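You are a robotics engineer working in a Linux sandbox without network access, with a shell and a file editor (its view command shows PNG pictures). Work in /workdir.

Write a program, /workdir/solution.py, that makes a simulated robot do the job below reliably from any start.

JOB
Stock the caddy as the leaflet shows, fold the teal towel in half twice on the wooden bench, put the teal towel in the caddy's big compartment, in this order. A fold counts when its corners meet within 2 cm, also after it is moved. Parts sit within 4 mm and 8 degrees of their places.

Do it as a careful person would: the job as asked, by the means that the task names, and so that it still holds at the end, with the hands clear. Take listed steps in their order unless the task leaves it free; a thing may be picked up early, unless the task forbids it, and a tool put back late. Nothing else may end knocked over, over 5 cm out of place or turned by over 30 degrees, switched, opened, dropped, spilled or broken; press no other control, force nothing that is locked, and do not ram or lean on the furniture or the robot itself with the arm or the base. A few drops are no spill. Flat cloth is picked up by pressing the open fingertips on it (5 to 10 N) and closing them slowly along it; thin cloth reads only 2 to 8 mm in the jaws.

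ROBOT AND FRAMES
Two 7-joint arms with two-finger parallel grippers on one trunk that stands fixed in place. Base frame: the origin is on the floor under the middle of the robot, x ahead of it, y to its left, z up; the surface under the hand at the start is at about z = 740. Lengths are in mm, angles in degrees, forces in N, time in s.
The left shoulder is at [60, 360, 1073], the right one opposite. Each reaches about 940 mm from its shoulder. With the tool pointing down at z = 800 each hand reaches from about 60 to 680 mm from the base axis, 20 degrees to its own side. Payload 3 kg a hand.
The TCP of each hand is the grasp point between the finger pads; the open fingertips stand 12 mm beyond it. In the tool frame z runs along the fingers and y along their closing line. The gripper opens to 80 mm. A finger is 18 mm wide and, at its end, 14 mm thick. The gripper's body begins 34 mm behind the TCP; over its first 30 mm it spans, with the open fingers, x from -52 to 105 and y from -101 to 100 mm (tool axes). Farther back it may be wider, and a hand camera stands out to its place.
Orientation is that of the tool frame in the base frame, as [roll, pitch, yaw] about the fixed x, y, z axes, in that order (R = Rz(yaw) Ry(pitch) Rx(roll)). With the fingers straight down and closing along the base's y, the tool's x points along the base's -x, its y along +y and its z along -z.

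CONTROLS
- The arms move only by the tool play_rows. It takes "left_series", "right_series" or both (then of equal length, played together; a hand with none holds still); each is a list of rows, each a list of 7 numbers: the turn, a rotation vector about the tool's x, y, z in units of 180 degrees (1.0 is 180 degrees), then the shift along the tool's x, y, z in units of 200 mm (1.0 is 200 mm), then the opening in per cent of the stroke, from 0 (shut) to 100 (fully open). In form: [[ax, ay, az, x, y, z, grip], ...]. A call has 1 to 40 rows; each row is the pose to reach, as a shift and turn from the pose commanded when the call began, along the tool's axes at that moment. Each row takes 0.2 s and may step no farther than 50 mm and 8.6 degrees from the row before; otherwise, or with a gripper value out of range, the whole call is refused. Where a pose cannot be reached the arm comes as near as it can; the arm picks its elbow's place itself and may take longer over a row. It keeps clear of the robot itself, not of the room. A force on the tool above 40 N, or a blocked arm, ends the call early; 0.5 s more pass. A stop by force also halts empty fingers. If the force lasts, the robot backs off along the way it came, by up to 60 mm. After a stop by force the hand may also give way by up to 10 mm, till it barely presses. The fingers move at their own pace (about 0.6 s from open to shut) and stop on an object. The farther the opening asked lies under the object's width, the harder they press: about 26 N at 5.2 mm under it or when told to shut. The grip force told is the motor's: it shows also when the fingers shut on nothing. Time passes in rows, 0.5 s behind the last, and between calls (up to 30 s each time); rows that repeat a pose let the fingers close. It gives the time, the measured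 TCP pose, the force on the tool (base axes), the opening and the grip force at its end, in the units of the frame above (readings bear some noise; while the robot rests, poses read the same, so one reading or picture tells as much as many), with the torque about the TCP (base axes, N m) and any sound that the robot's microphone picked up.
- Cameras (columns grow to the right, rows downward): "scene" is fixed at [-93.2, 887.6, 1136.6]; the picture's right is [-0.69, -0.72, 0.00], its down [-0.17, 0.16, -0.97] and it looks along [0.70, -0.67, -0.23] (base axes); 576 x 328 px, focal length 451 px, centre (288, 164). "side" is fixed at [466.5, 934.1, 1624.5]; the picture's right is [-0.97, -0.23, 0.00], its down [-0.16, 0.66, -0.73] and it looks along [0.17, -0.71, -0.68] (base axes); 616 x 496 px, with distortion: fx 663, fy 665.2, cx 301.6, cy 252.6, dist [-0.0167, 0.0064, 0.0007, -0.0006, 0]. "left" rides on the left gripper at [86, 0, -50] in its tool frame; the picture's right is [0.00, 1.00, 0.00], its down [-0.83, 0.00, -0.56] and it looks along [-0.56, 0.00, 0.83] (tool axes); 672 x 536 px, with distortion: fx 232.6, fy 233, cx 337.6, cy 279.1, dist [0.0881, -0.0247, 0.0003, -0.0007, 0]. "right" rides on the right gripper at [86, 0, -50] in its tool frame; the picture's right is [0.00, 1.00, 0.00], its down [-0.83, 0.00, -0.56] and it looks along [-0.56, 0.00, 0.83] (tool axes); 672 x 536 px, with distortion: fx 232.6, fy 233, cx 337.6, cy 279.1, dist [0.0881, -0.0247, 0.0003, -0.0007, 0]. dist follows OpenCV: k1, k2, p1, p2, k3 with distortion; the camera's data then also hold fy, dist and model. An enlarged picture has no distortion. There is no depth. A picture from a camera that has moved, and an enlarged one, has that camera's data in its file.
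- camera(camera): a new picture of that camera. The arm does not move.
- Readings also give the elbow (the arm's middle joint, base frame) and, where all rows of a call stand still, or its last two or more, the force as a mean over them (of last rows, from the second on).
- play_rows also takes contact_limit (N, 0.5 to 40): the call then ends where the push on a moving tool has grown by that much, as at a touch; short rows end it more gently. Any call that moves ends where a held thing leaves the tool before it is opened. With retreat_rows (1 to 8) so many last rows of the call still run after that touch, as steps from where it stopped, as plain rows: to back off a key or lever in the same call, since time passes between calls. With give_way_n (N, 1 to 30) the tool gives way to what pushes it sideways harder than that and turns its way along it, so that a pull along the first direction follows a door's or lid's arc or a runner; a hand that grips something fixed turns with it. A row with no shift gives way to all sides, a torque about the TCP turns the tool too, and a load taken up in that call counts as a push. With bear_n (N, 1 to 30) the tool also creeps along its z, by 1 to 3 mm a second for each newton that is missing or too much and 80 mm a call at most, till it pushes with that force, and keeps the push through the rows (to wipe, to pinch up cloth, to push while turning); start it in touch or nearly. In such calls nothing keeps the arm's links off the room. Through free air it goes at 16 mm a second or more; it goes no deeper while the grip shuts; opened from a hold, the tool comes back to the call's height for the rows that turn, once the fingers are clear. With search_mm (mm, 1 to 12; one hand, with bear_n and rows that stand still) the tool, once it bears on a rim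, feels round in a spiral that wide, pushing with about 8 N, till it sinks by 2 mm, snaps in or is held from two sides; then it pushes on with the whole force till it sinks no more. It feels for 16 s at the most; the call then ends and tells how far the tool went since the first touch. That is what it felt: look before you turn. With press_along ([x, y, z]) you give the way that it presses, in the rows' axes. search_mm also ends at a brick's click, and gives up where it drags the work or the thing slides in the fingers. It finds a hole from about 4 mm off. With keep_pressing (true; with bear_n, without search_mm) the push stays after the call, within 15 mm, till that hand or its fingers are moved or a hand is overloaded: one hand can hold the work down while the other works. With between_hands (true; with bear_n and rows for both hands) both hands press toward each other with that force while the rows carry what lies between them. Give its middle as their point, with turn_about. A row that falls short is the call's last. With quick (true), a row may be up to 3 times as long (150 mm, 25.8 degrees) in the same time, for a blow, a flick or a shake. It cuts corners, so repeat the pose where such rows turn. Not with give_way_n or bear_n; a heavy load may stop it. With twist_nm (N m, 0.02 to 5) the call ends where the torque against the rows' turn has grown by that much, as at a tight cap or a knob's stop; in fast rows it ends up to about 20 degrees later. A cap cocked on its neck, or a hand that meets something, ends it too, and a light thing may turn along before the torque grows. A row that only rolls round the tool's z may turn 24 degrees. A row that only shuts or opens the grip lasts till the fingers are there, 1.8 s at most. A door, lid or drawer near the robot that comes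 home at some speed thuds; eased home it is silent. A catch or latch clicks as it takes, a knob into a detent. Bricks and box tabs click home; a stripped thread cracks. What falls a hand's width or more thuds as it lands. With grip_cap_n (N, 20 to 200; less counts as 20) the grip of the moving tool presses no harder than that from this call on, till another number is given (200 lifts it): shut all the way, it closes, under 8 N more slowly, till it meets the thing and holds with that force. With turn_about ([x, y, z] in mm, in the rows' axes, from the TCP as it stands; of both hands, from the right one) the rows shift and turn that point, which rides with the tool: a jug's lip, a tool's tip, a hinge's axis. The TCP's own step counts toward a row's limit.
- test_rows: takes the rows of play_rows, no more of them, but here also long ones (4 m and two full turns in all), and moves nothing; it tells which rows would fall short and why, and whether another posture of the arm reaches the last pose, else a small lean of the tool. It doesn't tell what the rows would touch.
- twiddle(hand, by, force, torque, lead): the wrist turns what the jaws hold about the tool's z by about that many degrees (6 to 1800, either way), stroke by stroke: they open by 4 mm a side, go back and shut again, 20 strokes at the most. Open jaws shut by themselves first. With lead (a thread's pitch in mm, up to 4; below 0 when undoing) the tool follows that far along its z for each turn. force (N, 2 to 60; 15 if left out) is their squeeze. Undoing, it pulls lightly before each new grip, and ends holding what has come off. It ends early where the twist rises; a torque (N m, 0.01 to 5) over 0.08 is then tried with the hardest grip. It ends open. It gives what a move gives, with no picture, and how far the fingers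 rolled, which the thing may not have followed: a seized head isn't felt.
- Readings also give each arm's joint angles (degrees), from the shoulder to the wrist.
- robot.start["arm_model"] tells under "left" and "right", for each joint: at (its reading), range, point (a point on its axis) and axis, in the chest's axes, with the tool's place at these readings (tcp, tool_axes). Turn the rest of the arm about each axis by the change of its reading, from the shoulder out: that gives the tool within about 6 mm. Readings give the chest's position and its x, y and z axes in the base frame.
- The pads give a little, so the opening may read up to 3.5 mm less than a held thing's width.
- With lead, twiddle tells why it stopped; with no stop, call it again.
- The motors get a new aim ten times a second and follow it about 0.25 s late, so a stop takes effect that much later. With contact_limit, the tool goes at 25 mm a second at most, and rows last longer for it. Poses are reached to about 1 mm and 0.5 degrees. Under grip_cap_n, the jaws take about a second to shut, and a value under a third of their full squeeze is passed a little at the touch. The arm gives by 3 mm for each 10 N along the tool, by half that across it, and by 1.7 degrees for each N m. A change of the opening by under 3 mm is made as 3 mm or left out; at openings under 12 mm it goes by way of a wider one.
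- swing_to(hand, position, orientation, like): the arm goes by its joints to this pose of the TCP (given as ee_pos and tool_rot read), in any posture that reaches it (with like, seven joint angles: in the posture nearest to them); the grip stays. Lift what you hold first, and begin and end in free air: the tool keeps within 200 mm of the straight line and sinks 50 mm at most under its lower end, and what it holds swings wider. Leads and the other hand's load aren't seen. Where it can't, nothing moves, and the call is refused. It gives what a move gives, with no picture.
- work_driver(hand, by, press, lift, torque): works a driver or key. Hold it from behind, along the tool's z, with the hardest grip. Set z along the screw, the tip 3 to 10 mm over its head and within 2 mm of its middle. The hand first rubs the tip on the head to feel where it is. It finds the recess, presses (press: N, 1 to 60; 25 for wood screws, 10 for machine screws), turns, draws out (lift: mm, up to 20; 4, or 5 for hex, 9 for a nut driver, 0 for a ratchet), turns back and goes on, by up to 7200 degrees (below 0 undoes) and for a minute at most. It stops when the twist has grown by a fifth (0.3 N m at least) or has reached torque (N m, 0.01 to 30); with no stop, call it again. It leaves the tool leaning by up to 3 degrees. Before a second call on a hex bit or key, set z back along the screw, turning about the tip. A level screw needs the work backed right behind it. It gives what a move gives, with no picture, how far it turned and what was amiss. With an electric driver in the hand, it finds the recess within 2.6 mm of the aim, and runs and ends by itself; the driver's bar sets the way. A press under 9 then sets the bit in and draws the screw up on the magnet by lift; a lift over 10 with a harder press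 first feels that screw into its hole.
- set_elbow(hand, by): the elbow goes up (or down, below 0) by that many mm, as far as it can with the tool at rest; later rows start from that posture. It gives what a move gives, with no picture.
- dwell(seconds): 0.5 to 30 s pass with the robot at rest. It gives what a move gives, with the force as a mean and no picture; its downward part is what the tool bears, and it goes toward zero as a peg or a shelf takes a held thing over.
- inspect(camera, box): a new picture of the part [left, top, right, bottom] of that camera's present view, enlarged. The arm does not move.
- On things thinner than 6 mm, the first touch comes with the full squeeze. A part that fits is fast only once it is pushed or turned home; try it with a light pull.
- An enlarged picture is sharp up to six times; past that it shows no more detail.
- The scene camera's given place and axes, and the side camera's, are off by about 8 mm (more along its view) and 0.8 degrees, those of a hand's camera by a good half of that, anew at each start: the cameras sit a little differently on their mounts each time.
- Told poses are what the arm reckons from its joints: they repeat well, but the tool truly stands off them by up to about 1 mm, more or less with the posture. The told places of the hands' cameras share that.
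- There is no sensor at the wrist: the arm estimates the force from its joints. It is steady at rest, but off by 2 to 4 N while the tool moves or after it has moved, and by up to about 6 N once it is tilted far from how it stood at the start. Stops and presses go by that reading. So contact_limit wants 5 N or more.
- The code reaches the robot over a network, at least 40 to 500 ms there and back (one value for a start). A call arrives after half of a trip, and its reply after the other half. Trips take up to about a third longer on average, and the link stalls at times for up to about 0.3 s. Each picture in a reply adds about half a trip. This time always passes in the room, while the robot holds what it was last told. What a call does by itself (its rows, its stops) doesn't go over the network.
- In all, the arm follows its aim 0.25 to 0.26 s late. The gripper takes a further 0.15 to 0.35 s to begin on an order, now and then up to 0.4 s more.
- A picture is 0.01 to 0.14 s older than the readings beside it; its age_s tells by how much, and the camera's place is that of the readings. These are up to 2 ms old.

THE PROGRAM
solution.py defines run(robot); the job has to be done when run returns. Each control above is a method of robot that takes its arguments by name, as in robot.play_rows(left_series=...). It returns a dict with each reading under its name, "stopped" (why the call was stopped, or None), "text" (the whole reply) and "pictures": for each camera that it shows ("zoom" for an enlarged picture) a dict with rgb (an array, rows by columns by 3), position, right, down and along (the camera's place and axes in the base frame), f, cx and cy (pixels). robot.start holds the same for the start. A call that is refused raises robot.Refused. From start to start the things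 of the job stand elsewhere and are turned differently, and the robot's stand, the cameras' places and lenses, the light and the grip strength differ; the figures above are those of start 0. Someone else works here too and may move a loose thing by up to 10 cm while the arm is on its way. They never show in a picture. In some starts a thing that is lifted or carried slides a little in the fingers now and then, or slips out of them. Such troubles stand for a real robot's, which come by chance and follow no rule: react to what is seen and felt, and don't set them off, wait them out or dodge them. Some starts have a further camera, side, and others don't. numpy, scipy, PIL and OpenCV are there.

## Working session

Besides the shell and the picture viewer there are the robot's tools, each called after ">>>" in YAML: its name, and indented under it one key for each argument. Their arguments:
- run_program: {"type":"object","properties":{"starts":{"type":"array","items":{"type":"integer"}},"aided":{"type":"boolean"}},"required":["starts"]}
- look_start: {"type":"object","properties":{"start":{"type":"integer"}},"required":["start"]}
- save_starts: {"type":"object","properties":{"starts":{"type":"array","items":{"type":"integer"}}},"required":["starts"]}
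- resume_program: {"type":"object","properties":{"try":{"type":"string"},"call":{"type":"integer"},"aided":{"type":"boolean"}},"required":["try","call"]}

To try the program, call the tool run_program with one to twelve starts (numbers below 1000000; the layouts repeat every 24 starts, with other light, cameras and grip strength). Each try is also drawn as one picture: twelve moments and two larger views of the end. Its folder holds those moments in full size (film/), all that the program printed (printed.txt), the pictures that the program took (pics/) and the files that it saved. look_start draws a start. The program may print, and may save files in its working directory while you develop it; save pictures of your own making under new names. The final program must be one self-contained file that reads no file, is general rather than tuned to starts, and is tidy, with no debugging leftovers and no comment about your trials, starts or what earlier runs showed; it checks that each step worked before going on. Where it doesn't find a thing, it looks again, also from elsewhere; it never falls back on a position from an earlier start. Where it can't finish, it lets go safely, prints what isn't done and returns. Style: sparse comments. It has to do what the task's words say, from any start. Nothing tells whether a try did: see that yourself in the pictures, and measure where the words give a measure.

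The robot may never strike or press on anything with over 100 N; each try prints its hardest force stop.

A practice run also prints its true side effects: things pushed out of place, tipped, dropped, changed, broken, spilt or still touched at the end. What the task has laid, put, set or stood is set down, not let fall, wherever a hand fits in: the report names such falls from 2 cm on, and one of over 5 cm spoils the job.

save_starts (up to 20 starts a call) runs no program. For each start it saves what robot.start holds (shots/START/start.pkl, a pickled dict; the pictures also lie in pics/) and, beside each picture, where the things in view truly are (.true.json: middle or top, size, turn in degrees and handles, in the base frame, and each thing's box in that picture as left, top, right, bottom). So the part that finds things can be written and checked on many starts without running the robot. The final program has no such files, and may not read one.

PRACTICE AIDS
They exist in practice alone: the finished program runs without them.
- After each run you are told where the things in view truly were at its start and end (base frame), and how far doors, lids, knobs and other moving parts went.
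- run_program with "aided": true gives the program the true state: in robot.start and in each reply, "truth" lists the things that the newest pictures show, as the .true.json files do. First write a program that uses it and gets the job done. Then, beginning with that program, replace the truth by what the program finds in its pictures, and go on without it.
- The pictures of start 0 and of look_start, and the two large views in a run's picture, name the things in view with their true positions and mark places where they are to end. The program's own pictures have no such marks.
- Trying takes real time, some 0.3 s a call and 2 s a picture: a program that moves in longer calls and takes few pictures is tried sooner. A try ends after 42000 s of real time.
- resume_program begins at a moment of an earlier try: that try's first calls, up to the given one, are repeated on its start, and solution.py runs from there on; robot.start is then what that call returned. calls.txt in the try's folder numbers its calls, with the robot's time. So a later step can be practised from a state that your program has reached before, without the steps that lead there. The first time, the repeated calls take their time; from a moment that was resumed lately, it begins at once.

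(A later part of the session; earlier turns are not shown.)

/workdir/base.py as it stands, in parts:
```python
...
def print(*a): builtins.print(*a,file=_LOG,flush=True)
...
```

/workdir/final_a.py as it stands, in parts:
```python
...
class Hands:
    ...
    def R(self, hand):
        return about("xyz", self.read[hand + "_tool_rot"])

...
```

>>> run_program:
  starts: [1008,1009,1010,1011,1012,1013,1014,1015,1016,1017,1018,1019]
  aided: false

```text
start 1008: the program ran to its end; ended at 585 s after 310 calls; force stops 0; side effects: none; picture: runs/069_start1008/film.png
truly, at the start (base frame, mm): grey caddy middle [726.0, 94.0, 762.0], turned -110.0 degrees; green brush middle [652.0, 425.0, 758.0], turned -90.0 degrees; red brush middle [652.0, 385.0, 758.0], turned -90.0 degrees; yellow brush middle [652.0, 345.0, 758.0], turned -90.0 degrees; orange bottle middle [858.0, 419.0, 805.0], turned -90.0 degrees; blue bottle middle [858.0, 351.0, 805.0], turned -90.0 degrees; purple jar middle [784.0, 349.0, 768.0], turned -90.0 degrees; pink jar middle [784.0, 421.0, 768.0], turned -90.0 degrees; teal towel middle [691.0, -304.0, 759.0], its own corners [[695.0, -267.0, 742.0], [781.0, -342.0, 741.0], [719.0, -344.0, 783.0], [552.0, -250.0, 741.0]], 34% lying open; wooden bench top [930.0, 150.0, 740.0], turned -90.0 degrees; caddy's big compartment top [712.0, 136.0, 744.0], turned -110.0 degrees; white drying tray middle [730.0, 385.0, 749.0], turned -90.0 degrees
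truly, at the end (base frame, mm): grey caddy middle [707.0, 94.0, 762.0], turned -110.0 degrees; green brush middle [792.0, 15.0, 821.0], turned -151.0 degrees; red brush middle [822.0, 99.0, 821.0], turned -118.0 degrees; yellow brush middle [807.0, 58.0, 821.0], turned -152.0 degrees; orange bottle middle [769.0, -44.0, 805.0], turned -61.0 degrees; blue bottle middle [844.0, 160.0, 805.0], turned -130.0 degrees; purple jar middle [689.0, -14.0, 768.0], turned -84.0 degrees; pink jar middle [598.0, 19.0, 768.0], turned -147.0 degrees; teal towel middle [696.0, 148.0, 748.0], its own corners [[747.0, 64.0, 745.0], [738.0, 60.0, 750.0], [737.0, 57.0, 748.0], [737.0, 61.0, 746.0]], 28% lying open; caddy's big compartment top [692.0, 137.0, 744.0], turned -110.0 degrees; white drying tray middle [730.0, 385.0, 749.0], turned -90.0 degrees; caddy leaflet middle [1059.0, 86.0, 873.0], turned -90.0 degrees
Done: the caddy is stocked, and the towel lies folded in its big compartment.

start 1009: the program ran to its end; ended at 540 s after 321 calls; force stops 0; side effects: none; picture: runs/069_start1009/film.png
truly, at the start (base frame, mm): grey caddy middle [780.0, 45.0, 762.0], turned -123.0 degrees; green brush middle [702.0, 375.0, 758.0], turned -90.0 degrees; red brush middle [702.0, 335.0, 758.0], turned -90.0 degrees; yellow brush middle [702.0, 295.0, 758.0], turned -90.0 degrees; orange bottle middle [876.0, 518.0, 801.0], turned 46.0 degrees; blue bottle middle [908.0, 301.0, 805.0], turned -90.0 degrees; purple jar middle [834.0, 299.0, 768.0], turned -90.0 degrees; pink jar middle [834.0, 371.0, 768.0], turned -90.0 degrees; teal towel middle [733.0, -300.0, 762.0], its own corners [[749.0, -280.0, 741.0], [816.0, -365.0, 744.0], [764.0, -330.0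, 788.0], [599.0, -251.0, 741.0]], 29% lying open; wooden bench top [980.0, 100.0, 740.0], turned -90.0 degrees; caddy's big compartment top [776.0, 89.0, 744.0], turned -123.0 degrees; white drying tray middle [780.0, 335.0, 749.0], turned -90.0 degrees
truly, at the end (base frame, mm): grey caddy middle [760.0, 47.0, 762.0], turned -123.0 degrees; green brush middle [825.0, -49.0, 821.0], turned -127.0 degrees; red brush middle [874.0, 28.0, 821.0], turned -139.0 degrees; yellow brush middle [849.0, -10.0, 821.0], turned -124.0 degrees; orange bottle middle [792.0, -101.0, 805.0], turned 30.0 degrees; blue bottle middle [907.0, 81.0, 805.0], turned -160.0 degrees; purple jar middle [719.0, -54.0, 768.0], turned -82.0 degrees; pink jar middle [639.0, -3.0, 768.0], turned -140.0 degrees; teal towel middle [743.0, 76.0, 749.0], its own corners [[713.0, 170.0, 745.0], [714.0, 169.0, 751.0], [719.0, 173.0, 750.0], [724.0, 169.0, 747.0]], 28% lying open; wooden bench top [980.0, 100.0, 740.0], turned -90.0 degrees; caddy's big compartment top [755.0, 92.0, 744.0], turned -123.0 degrees; white drying tray middle [780.0, 335.0, 749.0], turned -90.0 degrees; caddy leaflet middle [1128.0, 117.0, 873.0], turned -93.0 degrees
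Done: the caddy is stocked, and the towel lies folded in its big compartment.

start 1010: the program ran to its end; ended at 694 s after 315 calls; force stops 0; side effects: none; picture: runs/069_start1010/film.png
truly, at the start (base frame, mm): grey caddy middle [802.0, 132.0, 762.0], turned -92.0 degrees; green brush middle [702.0, 425.0, 758.0], turned -90.0 degrees; red brush middle [702.0, 385.0, 758.0], turned -90.0 degrees; yellow brush middle [702.0, 345.0, 758.0], turned -90.0 degrees; orange bottle middle [901.0, 475.0, 801.0], turned -121.0 degrees; blue bottle middle [908.0, 351.0, 805.0], turned -90.0 degrees; purple jar middle [834.0, 349.0, 768.0], turned -90.0 degrees; pink jar middle [834.0, 421.0, 768.0], turned -90.0 degrees; teal towel middle [701.0, -235.0, 761.0], its own corners [[719.0, -247.0, 741.0], [729.0, -325.0, 741.0], [712.0, -286.0, 778.0], [614.0, -123.0, 741.0]], 31% lying open; wooden bench top [980.0, 150.0, 740.0], turned -90.0 degrees; caddy's big compartment top [776.0, 168.0, 744.0], turned -92.0 degrees
truly, at the end (base frame, mm): grey caddy middle [784.0, 133.0, 762.0], turned -92.0 degrees; green brush middle [889.0, 86.0, 821.0], turned -137.0 degrees; red brush middle [893.0, 176.0, 821.0], turned -121.0 degrees; yellow brush middle [892.0, 131.0, 821.0], turned -141.0 degrees; orange bottle middle [889.0, 22.0, 805.0], turned -76.0 degrees; blue bottle middle [895.0, 239.0, 805.0], turned -134.0 degrees; purple jar middle [802.0, 24.0, 768.0], turned -51.0 degrees; pink jar middle [705.0, 28.0, 768.0], turned -141.0 degrees; teal towel middle [760.0, 184.0, 748.0], its own corners [[823.0, 107.0, 748.0], [820.0, 107.0, 746.0], [830.0, 113.0, 745.0], [821.0, 113.0, 750.0]], 28% lying open; wooden bench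 top [980.0, 150.0, 740.0], turned -90.0 degrees; caddy's big compartment top [757.0, 169.0, 744.0], turned -92.0 degrees; white drying tray middle [780.0, 385.0, 749.0], turned -90.0 degrees; caddy leaflet middle [1078.0, 202.0, 873.0], turned -87.0 degrees
Done: the caddy is stocked, and the towel lies folded in its big compartment.

start 1011: the program ran to its end; ended at 537 s after 274 calls; force stops 0; side effects: none; picture: runs/069_start1011/film.png
truly, at the start (base frame, mm): grey caddy middle [744.0, 43.0, 762.0], turned 105.0 degrees; green brush middle [652.0, 375.0, 758.0], turned -90.0 degrees; red brush middle [652.0, 335.0, 758.0], turned -90.0 degrees; yellow brush middle [652.0, 295.0, 758.0], turned -90.0 degrees; orange bottle middle [860.0, 420.0, 801.0], turned -21.0 degrees; blue bottle middle [846.0, 293.0, 805.0], turned 167.0 degrees; purple jar middle [784.0, 299.0, 768.0], turned -90.0 degrees; pink jar middle [784.0, 371.0, 768.0], turned -90.0 degrees; teal towel middle [671.0, -364.0, 758.0], its own corners [[691.0, -338.0, 741.0], [737.0, -435.0, 741.0], [688.0, -403.0, 791.0], [577.0, -264.0, 741.0]], 29% lying open; wooden bench top [930.0, 100.0, 740.0], turned -90.0 degrees; caddy's big compartment top [780.0, 16.0, 744.0], turned 105.0 degrees
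truly, at the end (base frame, mm): grey caddy middle [744.0, 43.0, 762.0], turned 105.0 degrees; green brush middle [630.0, 59.0, 821.0], turned -91.0 degrees; red brush middle [653.0, -27.0, 821.0], turned 147.0 degrees; yellow brush middle [641.0, 16.0, 821.0], turned -96.0 degrees; orange bottle middle [614.0, 119.0, 805.0], turned -48.0 degrees; blue bottle middle [670.0, -88.0, 805.0], turned 118.0 degrees; purple jar middle [697.0, 143.0, 768.0], turned -149.0 degrees; pink jar middle [789.0, 167.0, 768.0], turned -122.0 degrees; teal towel middle [778.0, 32.0, 748.0], its own corners [[866.0, -8.0, 745.0], [868.0, -8.0, 751.0], [867.0, -17.0, 749.0], [860.0, -15.0, 746.0]], 27% lying open; wooden bench top [930.0, 100.0, 740.0], turned -90.0 degrees; caddy's big compartment top [780.0, 17.0, 744.0], turned 105.0 degrees; caddy leaflet middle [1032.0, 83.0, 873.0], turned -88.0 degrees; white drying tray middle [730.0, 333.0, 749.0], turned -90.0 degrees
Done: the caddy is stocked, and the towel lies folded in its big compartment.

start 1012: the program ran to its end; ended at 490 s after 277 calls; force stops 0; side effects: none; picture: runs/069_start1012/film.png
truly, at the start (base frame, mm): grey caddy middle [724.0, 17.0, 762.0], turned 84.0 degrees; green brush middle [652.0, 375.0, 758.0], turned -90.0 degrees; red brush middle [652.0, 335.0, 758.0], turned -90.0 degrees; yellow brush middle [652.0, 295.0, 758.0], turned -90.0 degrees; orange bottle middle [858.0, 369.0, 805.0], turned -90.0 degrees; blue bottle middle [840.0, 314.0, 805.0], turned 94.0 degrees; purple jar middle [784.0, 299.0, 768.0], turned -90.0 degrees; pink jar middle [784.0, 371.0, 768.0], turned -90.0 degrees; teal towel middle [694.0, -329.0, 760.0], its own corners [[721.0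, -332.0, 741.0], [739.0, -429.0, 741.0], [687.0, -382.0, 781.0], [625.0, -211.0, 741.0]], 31% lying open; wooden bench top [930.0, 100.0, 740.0], turned -90.0 degrees; caddy's big compartment top [749.0, -21.0, 744.0], turned 84.0 degrees; white drying tray middle [730.0, 335.0, 749.0], turned -90.0 degrees
truly, at the end (base frame, mm): grey caddy middle [724.0, 17.0, 762.0], turned 84.0 degrees; green brush middle [621.0, 73.0, 821.0], turned -144.0 degrees; red brush middle [613.0, -16.0, 821.0], turned 128.0 degrees; yellow brush middle [617.0, 29.0, 821.0], turned -148.0 degrees; orange bottle middle [627.0, 136.0, 805.0], turned -120.0 degrees; blue bottle middle [606.0, -78.0, 805.0], turned 94.0 degrees; purple jar middle [714.0, 127.0, 768.0], turned -170.0 degrees; pink jar middle [811.0, 116.0, 768.0], turned -135.0 degrees; teal towel middle [754.0, -5.0, 748.0], its own corners [[818.0, -84.0, 748.0], [811.0, -83.0, 746.0], [818.0, -76.0, 745.0], [822.0, -76.0, 749.0]], 28% lying open; wooden bench top [930.0, 100.0, 740.0], turned -90.0 degrees; caddy's big compartment top [748.0, -20.0, 744.0], turned 84.0 degrees; white drying tray middle [730.0, 335.0, 749.0], turned -90.0 degrees; caddy leaflet middle [1053.0, 152.0, 873.0], turned -98.0 degrees
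Done: the caddy is stocked, and the towel lies folded in its big compartment.

start 1013: the program ran to its end; ended at 695 s after 411 calls; force stops 0; side effects: none; picture: runs/069_start1013/film.png
truly, at the start (base frame, mm): grey caddy middle [735.0, -21.0, 762.0], turned -162.0 degrees; green brush middle [652.0, 275.0, 758.0], turned -90.0 degrees; red brush middle [652.0, 235.0, 758.0], turned -90.0 degrees; yellow brush middle [652.0, 195.0, 758.0], turned -90.0 degrees; orange bottle middle [821.0, 390.0, 801.0], turned 63.0 degrees; blue bottle middle [858.0, 201.0, 805.0], turned -90.0 degrees; purple jar middle [784.0, 199.0, 768.0], turned -90.0 degrees; pink jar middle [784.0, 271.0, 768.0], turned -90.0 degrees; teal towel middle [709.0, -463.0, 763.0], its own corners [[725.0, -443.0, 741.0], [760.0, -536.0, 741.0], [735.0, -499.0, 793.0], [600.0, -396.0, 741.0]], 26% lying open; wooden bench top [930.0, 0.0, 740.0], turned -90.0 degrees; caddy's big compartment top [759.0, 16.0, 744.0], turned -162.0 degrees; white drying tray middle [730.0, 235.0, 749.0], turned -90.0 degrees
truly, at the end (base frame, mm): grey caddy middle [715.0, -20.0, 762.0], turned -162.0 degrees; green brush middle [705.0, -137.0, 821.0], turned -155.0 degrees; red brush middle [792.0, -108.0, 821.0], turned -150.0 degrees; yellow brush middle [749.0, -123.0, 821.0], turned -152.0 degrees; orange bottle middle [645.0, -157.0, 805.0], turned -17.0 degrees; blue bottle middle [850.0, -89.0, 805.0], turned -111.0 degrees; purple jar middle [618.0, -74.0, 768.0], turned -54.0 degrees; pink jar middle [590.0, 18.0, 768.0], turned -177.0 degrees; teal towel middle [722.0, 17.0, 749.0], its own corners [[784.0, 92.0, 752.0], [787.0, 92.0, 747.0], [785.0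, 91.0, 746.0], [778.0, 93.0, 745.0]], 27% lying open; wooden bench top [930.0, 0.0, 740.0], turned -90.0 degrees; caddy's big compartment top [739.0, 17.0, 744.0], turned -162.0 degrees; white drying tray middle [731.0, 236.0, 749.0], turned -91.0 degrees; caddy leaflet middle [1045.0, 11.0, 873.0], turned -88.0 degrees
Done: the caddy is stocked, and the towel lies folded in its big compartment.

start 1014: the program ran to its end; ended at 585 s after 283 calls; force stops 0; side effects: none; picture: runs/069_start1014/film.png
truly, at the start (base frame, mm): grey caddy middle [701.0, 140.0, 762.0], turned -90.0 degrees; green brush middle [652.0, 425.0, 758.0], turned -90.0 degrees; red brush middle [652.0, 385.0, 758.0], turned -90.0 degrees; yellow brush middle [652.0, 345.0, 758.0], turned -90.0 degrees; orange bottle middle [828.0, 550.0, 801.0], turned 118.0 degrees; blue bottle middle [858.0, 351.0, 805.0], turned -90.0 degrees; purple jar middle [784.0, 349.0, 768.0], turned -90.0 degrees; pink jar middle [784.0, 421.0, 768.0], turned -90.0 degrees; teal towel middle [737.0, -293.0, 761.0], its own corners [[758.0, -289.0, 741.0], [810.0, -362.0, 741.0], [766.0, -322.0, 794.0], [628.0, -208.0, 741.0]], 30% lying open; wooden bench top [930.0, 150.0, 740.0], turned -90.0 degrees; caddy's big compartment top [673.0, 176.0, 744.0], turned -90.0 degrees; white drying tray middle [730.0, 385.0, 749.0], turned -90.0 degrees
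truly, at the end (base frame, mm): grey caddy middle [702.0, 140.0, 762.0], turned -90.0 degrees; green brush middle [808.0, 94.0, 821.0], turned -137.0 degrees; red brush middle [809.0, 184.0, 821.0], turned -120.0 degrees; yellow brush middle [809.0, 139.0, 821.0], turned -142.0 degrees; orange bottle middle [807.0, 30.0, 805.0], turned 53.0 degrees; blue bottle middle [809.0, 248.0, 805.0], turned -115.0 degrees; purple jar middle [721.0, 33.0, 768.0], turned -61.0 degrees; pink jar middle [625.0, 33.0, 768.0], turned -137.0 degrees; teal towel middle [670.0, 192.0, 748.0], its own corners [[740.0, 120.0, 745.0], [732.0, 121.0, 750.0], [733.0, 113.0, 748.0], [733.0, 118.0, 746.0]], 28% lying open; wooden bench top [930.0, 150.0, 740.0], turned -90.0 degrees; caddy's big compartment top [674.0, 175.0, 744.0], turned -90.0 degrees; white drying tray middle [730.0, 385.0, 749.0], turned -90.0 degrees; caddy leaflet middle [1066.0, 165.0, 873.0], turned -87.0 degrees
Done: the caddy is stocked, and the towel lies folded in its big compartment.

start 1015: the program ran to its end; ended at 714 s after 334 calls; force stops 0; side effects: none; picture: runs/069_start1015/film.png
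truly, at the start (base frame, mm): grey caddy middle [733.0, 38.0, 762.0], turned 27.0 degrees; green brush middle [652.0, 375.0, 758.0], turned -90.0 degrees; red brush middle [652.0, 335.0, 758.0], turned -90.0 degrees; yellow brush middle [652.0, 295.0, 758.0], turned -90.0 degrees; orange bottle middle [858.0, 369.0, 805.0], turned -90.0 degrees; blue bottle middle [843.0, 291.0, 805.0], turned 85.0 degrees; purple jar middle [784.0, 299.0, 768.0], turned -90.0 degrees; pink jar middle [784.0, 371.0, 768.0], turned -90.0 degrees; teal towel middle [748.0, -288.0, 762.0], its own corners [[769.0, -292.0, 741.0], [812.0, -361.0, 741.0], [767.0, -331.0, 794.0], [670.0, -170.0, 741.0]], 31% lying open; wooden bench top [930.0, 100.0, 740.0], turned -90.0 degrees; caddy's big compartment top [714.0, -3.0, 744.0], turned 27.0 degrees; white drying tray middle [730.0, 335.0, 749.0], turned -90.0 degrees
truly, at the end (base frame, mm): grey caddy middle [714.0, 38.0, 762.0], turned 26.0 degrees; green brush middle [707.0, 154.0, 821.0], turned 171.0 degrees; red brush middle [626.0, 114.0, 821.0], turned -150.0 degrees; yellow brush middle [666.0, 133.0, 821.0], turned -139.0 degrees; orange bottle middle [764.0, 182.0, 805.0], turned -175.0 degrees; blue bottle middle [571.0, 86.0, 805.0], turned 8.0 degrees; purple jar middle [802.0, 104.0, 768.0], turned -122.0 degrees; pink jar middle [844.0, 18.0, 768.0], turned -53.0 degrees; teal towel middle [681.0, -12.0, 748.0], its own corners [[711.0, 84.0, 750.0], [711.0, 81.0, 748.0], [707.0, 83.0, 745.0], [706.0, 78.0, 751.0]], 28% lying open; wooden bench top [930.0, 100.0, 740.0], turned -90.0 degrees; caddy's big compartment top [695.0, -3.0, 744.0], turned 26.0 degrees; white drying tray middle [730.0, 334.0, 749.0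], turned -90.0 degrees; caddy leaflet middle [1044.0, 25.0, 873.0], turned -89.0 degrees
Done: the caddy is stocked, and the towel lies folded in its big compartment.

start 1016: the program ran to its end; ended at 526 s after 264 calls; force stops 0; side effects: none; picture: runs/069_start1016/film.png
truly, at the start (base frame, mm): grey caddy middle [713.0, 70.0, 762.0], turned -76.0 degrees; green brush middle [652.0, 375.0, 758.0], turned -90.0 degrees; red brush middle [652.0, 335.0, 758.0], turned -90.0 degrees; yellow brush middle [652.0, 295.0, 758.0], turned -90.0 degrees; orange bottle middle [824.0, 456.0, 801.0], turned 86.0 degrees; blue bottle middle [858.0, 301.0, 805.0], turned -90.0 degrees; purple jar middle [784.0, 299.0, 768.0], turned -90.0 degrees; pink jar middle [784.0, 371.0, 768.0], turned -90.0 degrees; teal towel middle [660.0, -402.0, 759.0], its own corners [[673.0, -369.0, 741.0], [749.0, -450.0, 741.0], [686.0, -431.0, 788.0], [526.0, -356.0, 741.0]], 29% lying open; wooden bench top [930.0, 100.0, 740.0], turned -90.0 degrees; caddy's big compartment top [677.0, 97.0, 744.0], turned -76.0 degrees
truly, at the end (base frame, mm): grey caddy middle [714.0, 70.0, 762.0], turned -76.0 degrees; green brush middle [829.0, 52.0, 821.0], turned -141.0 degrees; red brush middle [807.0, 140.0, 821.0], turned -88.0 degrees; yellow brush middle [818.0, 96.0, 821.0], turned -127.0 degrees; orange bottle middle [845.0, -8.0, 805.0], turned 171.0 degrees; blue bottle middle [790.0, 202.0, 805.0], turned -97.0 degrees; purple jar middle [760.0, -31.0, 768.0], turned -62.0 degrees; pink jar middle [666.0, -54.0, 768.0], turned -107.0 degrees; teal towel middle [677.0, 101.0, 748.0], its own corners [[762.0, 58.0, 745.0], [766.0, 54.0, 750.0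], [763.0, 48.0, 749.0], [759.0, 51.0, 745.0]], 27% lying open; wooden bench top [930.0, 100.0, 740.0], turned -90.0 degrees; caddy's big compartment top [678.0, 97.0, 744.0], turned -76.0 degrees; white drying tray middle [730.0, 334.0, 749.0], turned -90.0 degrees; caddy leaflet middle [1075.0, 37.0, 873.0], turned -80.0 degrees
Done: the caddy is stocked, and the towel lies folded in its big compartment.

start 1017: the program ran to its end; ended at 570 s after 300 calls; force stops 0; side effects: none; picture: runs/069_start1017/film.png
truly, at the start (base frame, mm): grey caddy middle [795.0, 101.0, 762.0], turned -110.0 degrees; green brush middle [702.0, 425.0, 758.0], turned -90.0 degrees; red brush middle [702.0, 385.0, 758.0], turned -90.0 degrees; yellow brush middle [702.0, 345.0, 758.0], turned -90.0 degrees; orange bottle middle [916.0, 526.0, 801.0], turned 66.0 degrees; blue bottle middle [908.0, 351.0, 805.0], turned -90.0 degrees; purple jar middle [834.0, 349.0, 768.0], turned -90.0 degrees; pink jar middle [834.0, 421.0, 768.0], turned -90.0 degrees; teal towel middle [753.0, -281.0, 761.0], its own corners [[775.0, -280.0, 741.0], [816.0, -344.0, 756.0], [765.0, -334.0, 781.0], [689.0, -170.0, 741.0]], 28% lying open; wooden bench top [980.0, 150.0, 740.0], turned -90.0 degrees; caddy's big compartment top [780.0, 144.0, 744.0], turned -110.0 degrees; white drying tray middle [780.0, 385.0, 749.0], turned -90.0 degrees
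truly, at the end (base frame, mm): grey caddy middle [774.0, 103.0, 762.0], turned -109.0 degrees; green brush middle [859.0, 26.0, 821.0], turned -139.0 degrees; red brush middle [889.0, 110.0, 821.0], turned -124.0 degrees; yellow brush middle [875.0, 68.0, 821.0], turned -100.0 degrees; orange bottle middle [841.0, -35.0, 805.0], turned 56.0 degrees; blue bottle middle [909.0, 171.0, 805.0], turned -128.0 degrees; purple jar middle [757.0, -6.0, 768.0], turned -124.0 degrees; pink jar middle [665.0, 26.0, 768.0], turned -142.0 degrees; teal towel middle [760.0, 154.0, 748.0], its own corners [[802.0, 64.0, 749.0], [799.0, 62.0, 748.0], [798.0, 63.0, 746.0], [804.0, 66.0, 745.0]], 27% lying open; wooden bench top [980.0, 150.0, 740.0], turned -90.0 degrees; caddy's big compartment top [759.0, 145.0, 744.0], turned -109.0 degrees; white drying tray middle [780.0, 383.0, 749.0], turned -90.0 degrees; caddy leaflet middle [1120.0, 107.0, 873.0], turned -79.0 degrees
Done: the caddy is stocked, and the towel lies folded in its big compartment.

start 1018: the program ran to its end; ended at 576 s after 298 calls; force stops 0; side effects: none; picture: runs/069_start1018/film.png
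truly, at the start (base frame, mm): grey caddy middle [720.0, 27.0, 762.0], turned -13.0 degrees; green brush middle [652.0, 325.0, 758.0], turned -90.0 degrees; red brush middle [652.0, 285.0, 758.0], turned -90.0 degrees; yellow brush middle [652.0, 245.0, 758.0], turned -90.0 degrees; orange bottle middle [877.0, 401.0, 801.0], turned -143.0 degrees; blue bottle middle [841.0, 241.0, 805.0], turned -167.0 degrees; purple jar middle [784.0, 249.0, 768.0], turned -90.0 degrees; pink jar middle [784.0, 321.0, 768.0], turned -90.0 degrees; teal towel middle [743.0, -430.0, 759.0], its own corners [[762.0, -427.0, 741.0], [805.0, -502.0, 741.0], [771.0, -460.0, 794.0], [637.0, -333.0, 741.0]], 30% lying open; wooden bench top [930.0, 50.0, 740.0], turned -90.0 degrees; caddy's big compartment top [679.0, 8.0, 744.0], turned -13.0 degrees; white drying tray middle [730.0, 285.0, 749.0], turned -90.0 degrees
truly, at the end (base frame, mm): grey caddy middle [701.0, 27.0, 762.0], turned -14.0 degrees; green brush middle [771.0, 121.0, 821.0], turned -140.0 degrees; red brush middle [683.0, 141.0, 821.0], turned -138.0 degrees; yellow brush middle [727.0, 131.0, 821.0], turned -136.0 degrees; orange bottle middle [831.0, 106.0, 805.0], turned -155.0 degrees; blue bottle middle [621.0, 156.0, 805.0], turned -99.0 degrees; purple jar middle [811.0, 22.0, 768.0], turned 52.0 degrees; pink jar middle [789.0, -74.0, 768.0], turned -19.0 degrees; teal towel middle [652.0, 11.0, 750.0], its own corners [[732.0, 68.0, 745.0], [735.0, 60.0, 749.0], [738.0, 60.0, 748.0], [736.0, 58.0, 746.0]], 27% lying open; wooden bench top [930.0, 50.0, 740.0], turned -90.0 degrees; caddy's big compartment top [661.0, 8.0, 744.0], turned -14.0 degrees; white drying tray middle [730.0, 285.0, 749.0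], turned -90.0 degrees; caddy leaflet middle [1029.0, 60.0, 873.0], turned -92.0 degrees
Done: the caddy is stocked, and the towel lies folded in its big compartment.

start 1019: the program ran to its end; ended at 755 s after 398 calls; force stops 0; side effects: none; picture: runs/069_start1019/film.png
truly, at the start (base frame, mm): grey caddy middle [736.0, -32.0, 762.0], turned 68.0 degrees; green brush middle [652.0, 325.0, 758.0], turned -90.0 degrees; red brush middle [652.0, 285.0, 758.0], turned -90.0 degrees; yellow brush middle [652.0, 245.0, 758.0], turned -90.0 degrees; orange bottle middle [880.0, 420.0, 801.0], turned 165.0 degrees; blue bottle middle [859.0, 260.0, 805.0], turned -90.0 degrees; purple jar middle [784.0, 249.0, 768.0], turned -90.0 degrees; pink jar middle [784.0, 321.0, 768.0], turned -90.0 degrees; teal towel middle [685.0, -424.0, 759.0], its own corners [[706.0, -407.0, 741.0], [684.0, -513.0, 741.0], [671.0, -486.0, 798.0], [614.0, -301.0, 741.0]], 28% lying open; wooden bench top [930.0, 50.0, 740.0], turned -90.0 degrees; caddy's big compartment top [749.0, -75.0, 744.0], turned 68.0 degrees; white drying tray middle [730.0, 285.0, 749.0], turned -90.0 degrees
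truly, at the end (base frame, mm): grey caddy middle [737.0, -29.0, 762.0], turned 67.0 degrees; green brush middle [656.0, 54.0, 821.0], turned -158.0 degrees; red brush middle [621.0, -29.0, 821.0], turned -162.0 degrees; yellow brush middle [637.0, 12.0, 821.0], turned -174.0 degrees; orange bottle middle [679.0, 111.0, 805.0], turned 82.0 degrees; blue bottle middle [596.0, -86.0, 805.0], turned -24.0 degrees; purple jar middle [761.0, 78.0, 768.0], turned 180.0 degrees; pink jar middle [849.0, 42.0, 768.0], turned -64.0 degrees; teal towel middle [758.0, -55.0, 748.0], its own corners [[791.0, -148.0, 748.0], [795.0, -148.0, 747.0], [806.0, -144.0, 745.0], [793.0, -141.0, 750.0]], 28% lying open; wooden bench top [930.0, 50.0, 740.0], turned -90.0 degrees; caddy's big compartment top [749.0, -72.0, 744.0], turned 67.0 degrees; white drying tray middle [730.0, 285.0, 749.0], turned -90.0 degrees
Done: the caddy is stocked, and the towel lies folded in its big compartment.
```

```bash
cd /workdir && cat > meas.py <<'E'
import numpy as np, sys
S=dict(green=(45,107,821),red=(-45,107,821),yellow=(0,107,821),orange=(108,107,805),blue=(-108,107,805),purple=(108,20,768),pink=(108,-76,768))
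# line: start | caddy x y yaw | 7 x (x y z) | 4 corners
for l in open(sys.argv[1]):
    v=np.array(l.replace('|',' ').split(),float); s=int(v[0]); c=v[1:3]; P=v[4:25].reshape(7,3); C=v[25:].reshape(4,3)
    L=np.array(list(S.values()),float)
    def off(a):
        a=np.radians(a); R=np.array([[np.cos(a),-np.sin(a)],[np.sin(a),np.cos(a)]])
        return np.linalg.norm(np.c_[P[:,:2]-c-L[:,:2]@R.T,P[:,2]-L[:,2]],axis=1)
    o=off(v[3])
    print(s,'worst part %.1f mm'%o.max(),'largest corner gap %.1f mm'%max(np.linalg.norm(a-b) for a in C for b in C))
E
cat > m069.txt <<'E'
1008|707 94 -110|792 15 821 822 99 821 807 58 821 769 -44 805 844 160 805 689 -14 768 598 19 768|747 64 745 738 60 750 737 57 748 737 61 746
1009|760 47 -123|825 -49 821 874 28 821 849 -10 821 792 -101 805 907 81 805 719 -54 768 639 -3 768|713 170 745 714 169 751 719 173 750 724 169 747
1010|784 133 -92|889 86 821 893 176 821 892 131 821 889 22 805 895 239 805 802 24 768 705 28 768|823 107 748 820 107 746 830 113 745 821 113 750
1011|744 43 105|630 59 821 653 -27 821 641 16 821 614 119 805 670 -88 805 697 143 768 789 167 768|866 -8 745 868 -8 751 867 -17 749 860 -15 746
1012|724 17 84|621 73 821 613 -16 821 617 29 821 627 136 805 606 -78 805 714 127 768 811 116 768|818 -84 748 811 -83 746 818 -76 745 822 -76 749
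1013|715 -20 -162|705 -137 821 792 -108 821 749 -123 821 645 -157 805 850 -89 805 618 -74 768 590 18 768|784 92 752 787 92 747 785 91 746 778 93 745
1014|702 140 -90|808 94 821 809 184 821 809 139 821 807 30 805 809 248 805 721 33 768 625 33 768|740 120 745 732 121 750 733 113 748 733 118 746
1015|714 38 26|707 154 821 626 114 821 666 133 821 764 182 805 571 86 805 802 104 768 844 18 768|711 84 750 711 81 748 707 83 745 706 78 751
1016|714 70 -76|829 52 821 807 140 821 818 96 821 845 -8 805 790 202 805 760 -31 768 666 -54 768|762 58 745 766 54 750 763 48 749 759 51 745
1017|774 103 -109|859 26 821 889 110 821 875 68 821 841 -35 805 909 171 805 757 -6 768 665 26 768|802 64 749 799 62 748 798 63 746 804 66 745
1018|701 27 -14|771 121 821 683 141 821 727 131 821 831 106 805 621 156 805 811 22 768 789 -74 768|732 68 745 735 60 749 738 60 748 736 58 746
1019|737 -29 67|656 54 821 621 -29 821 637 12 821 679 111 805 596 -86 805 761 78 768 849 42 768|791 -148 748 795 -148 747 806 -144 745 793 -141 750
E
python3 meas.py m069.txt; cat mont.py | head -20
```

```text
1008 worst part 1.6 mm largest corner gap 12.6 mm
1009 worst part 2.3 mm largest corner gap 11.2 mm
1010 worst part 2.0 mm largest corner gap 11.7 mm
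1011 worst part 1.7 mm largest corner gap 11.7 mm
1012 worst part 1.9 mm largest corner gap 13.4 mm
1013 worst part 1.9 mm largest corner gap 9.3 mm
1014 worst part 2.8 mm largest corner gap 10.3 mm
1015 worst part 1.6 mm largest corner gap 7.9 mm
1016 worst part 2.1 mm largest corner gap 10.8 mm
1017 worst part 2.0 mm largest corner gap 7.1 mm
1018 worst part 2.0 mm largest corner gap 10.8 mm
1019 worst part 2.1 mm largest corner gap 15.8 mm
import cv2,numpy as np,sys,glob,os
# mont.py out cols width files...
out,cols,w=sys.argv[1],int(sys.argv[2]),int(sys.argv[3])
fs=sys.argv[4:]
ims=[]
h=None
for f in fs:
    im=cv2.imread(f)
    if h is None: h=int(w*im.shape[0]/im.shape[1])
    s=min(w/im.shape[1],h/im.shape[0])
    im=cv2.resize(im,None,fx=s,fy=s,interpolation=cv2.INTER_AREA if s<1 else cv2.INTER_CUBIC)[:h,:w]
    c=np.zeros((h,w,3),np.uint8); c[:im.shape[0],:im.shape[1]]=im
    cv2.putText(c,os.path.basename(f)[:-4],(4,16),0,0.55,(0,0,255),2); ims.append(c)
while len(ims)%cols: ims.append(np.zeros_like(ims[0]))
cv2.imwrite(out,np.vstack([np.hstack(ims[i:i+cols]) for i in range(0,len(ims),cols)]))
```

View /workdir/runs/069_start1019/film.png

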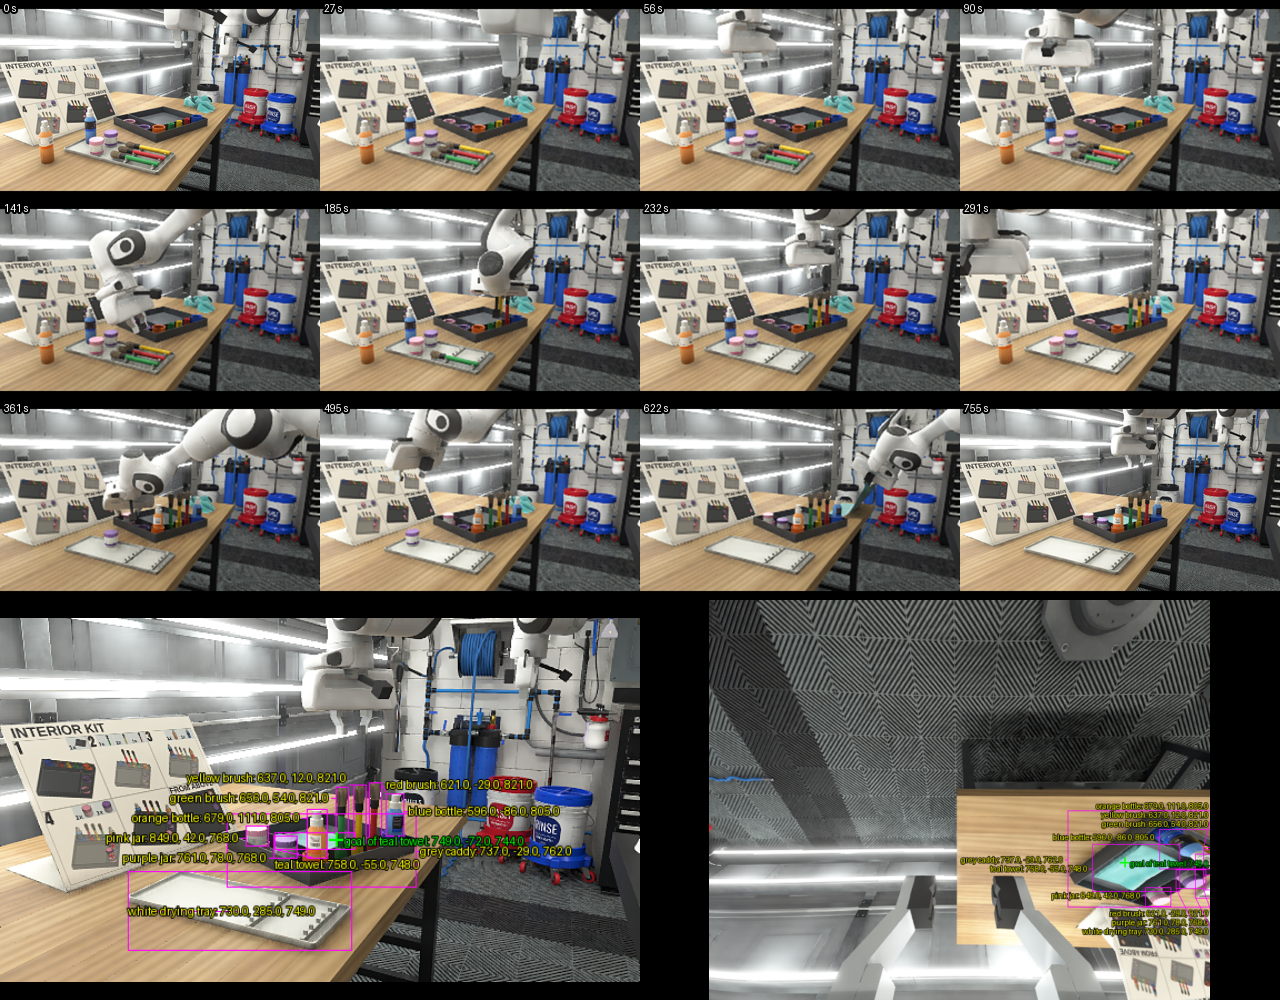

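```bash
cd /workdir && fs=""; for r in runs/069_*; do f=$(ls $r/pics/*_left.png | sort | tail -1); cp $f /tmp/${r:14}.png; fs="$fs /tmp/${r:14}.png"; done; python3 mont.py /tmp/ends069.png 4 400 $fs; ls *.png | head -40; ls -d */ | tr '\n' ' '
```

```text
__pycache__/ pics/ runs/ shots/ sim/ src/ src_044/ src_046/ src_050/ src_051/ src_056/ src_058/ src_060/ src_066/ src_067/ src_068/ src_069/ start0/ ls: cannot access '*.png': No such file or directory
```

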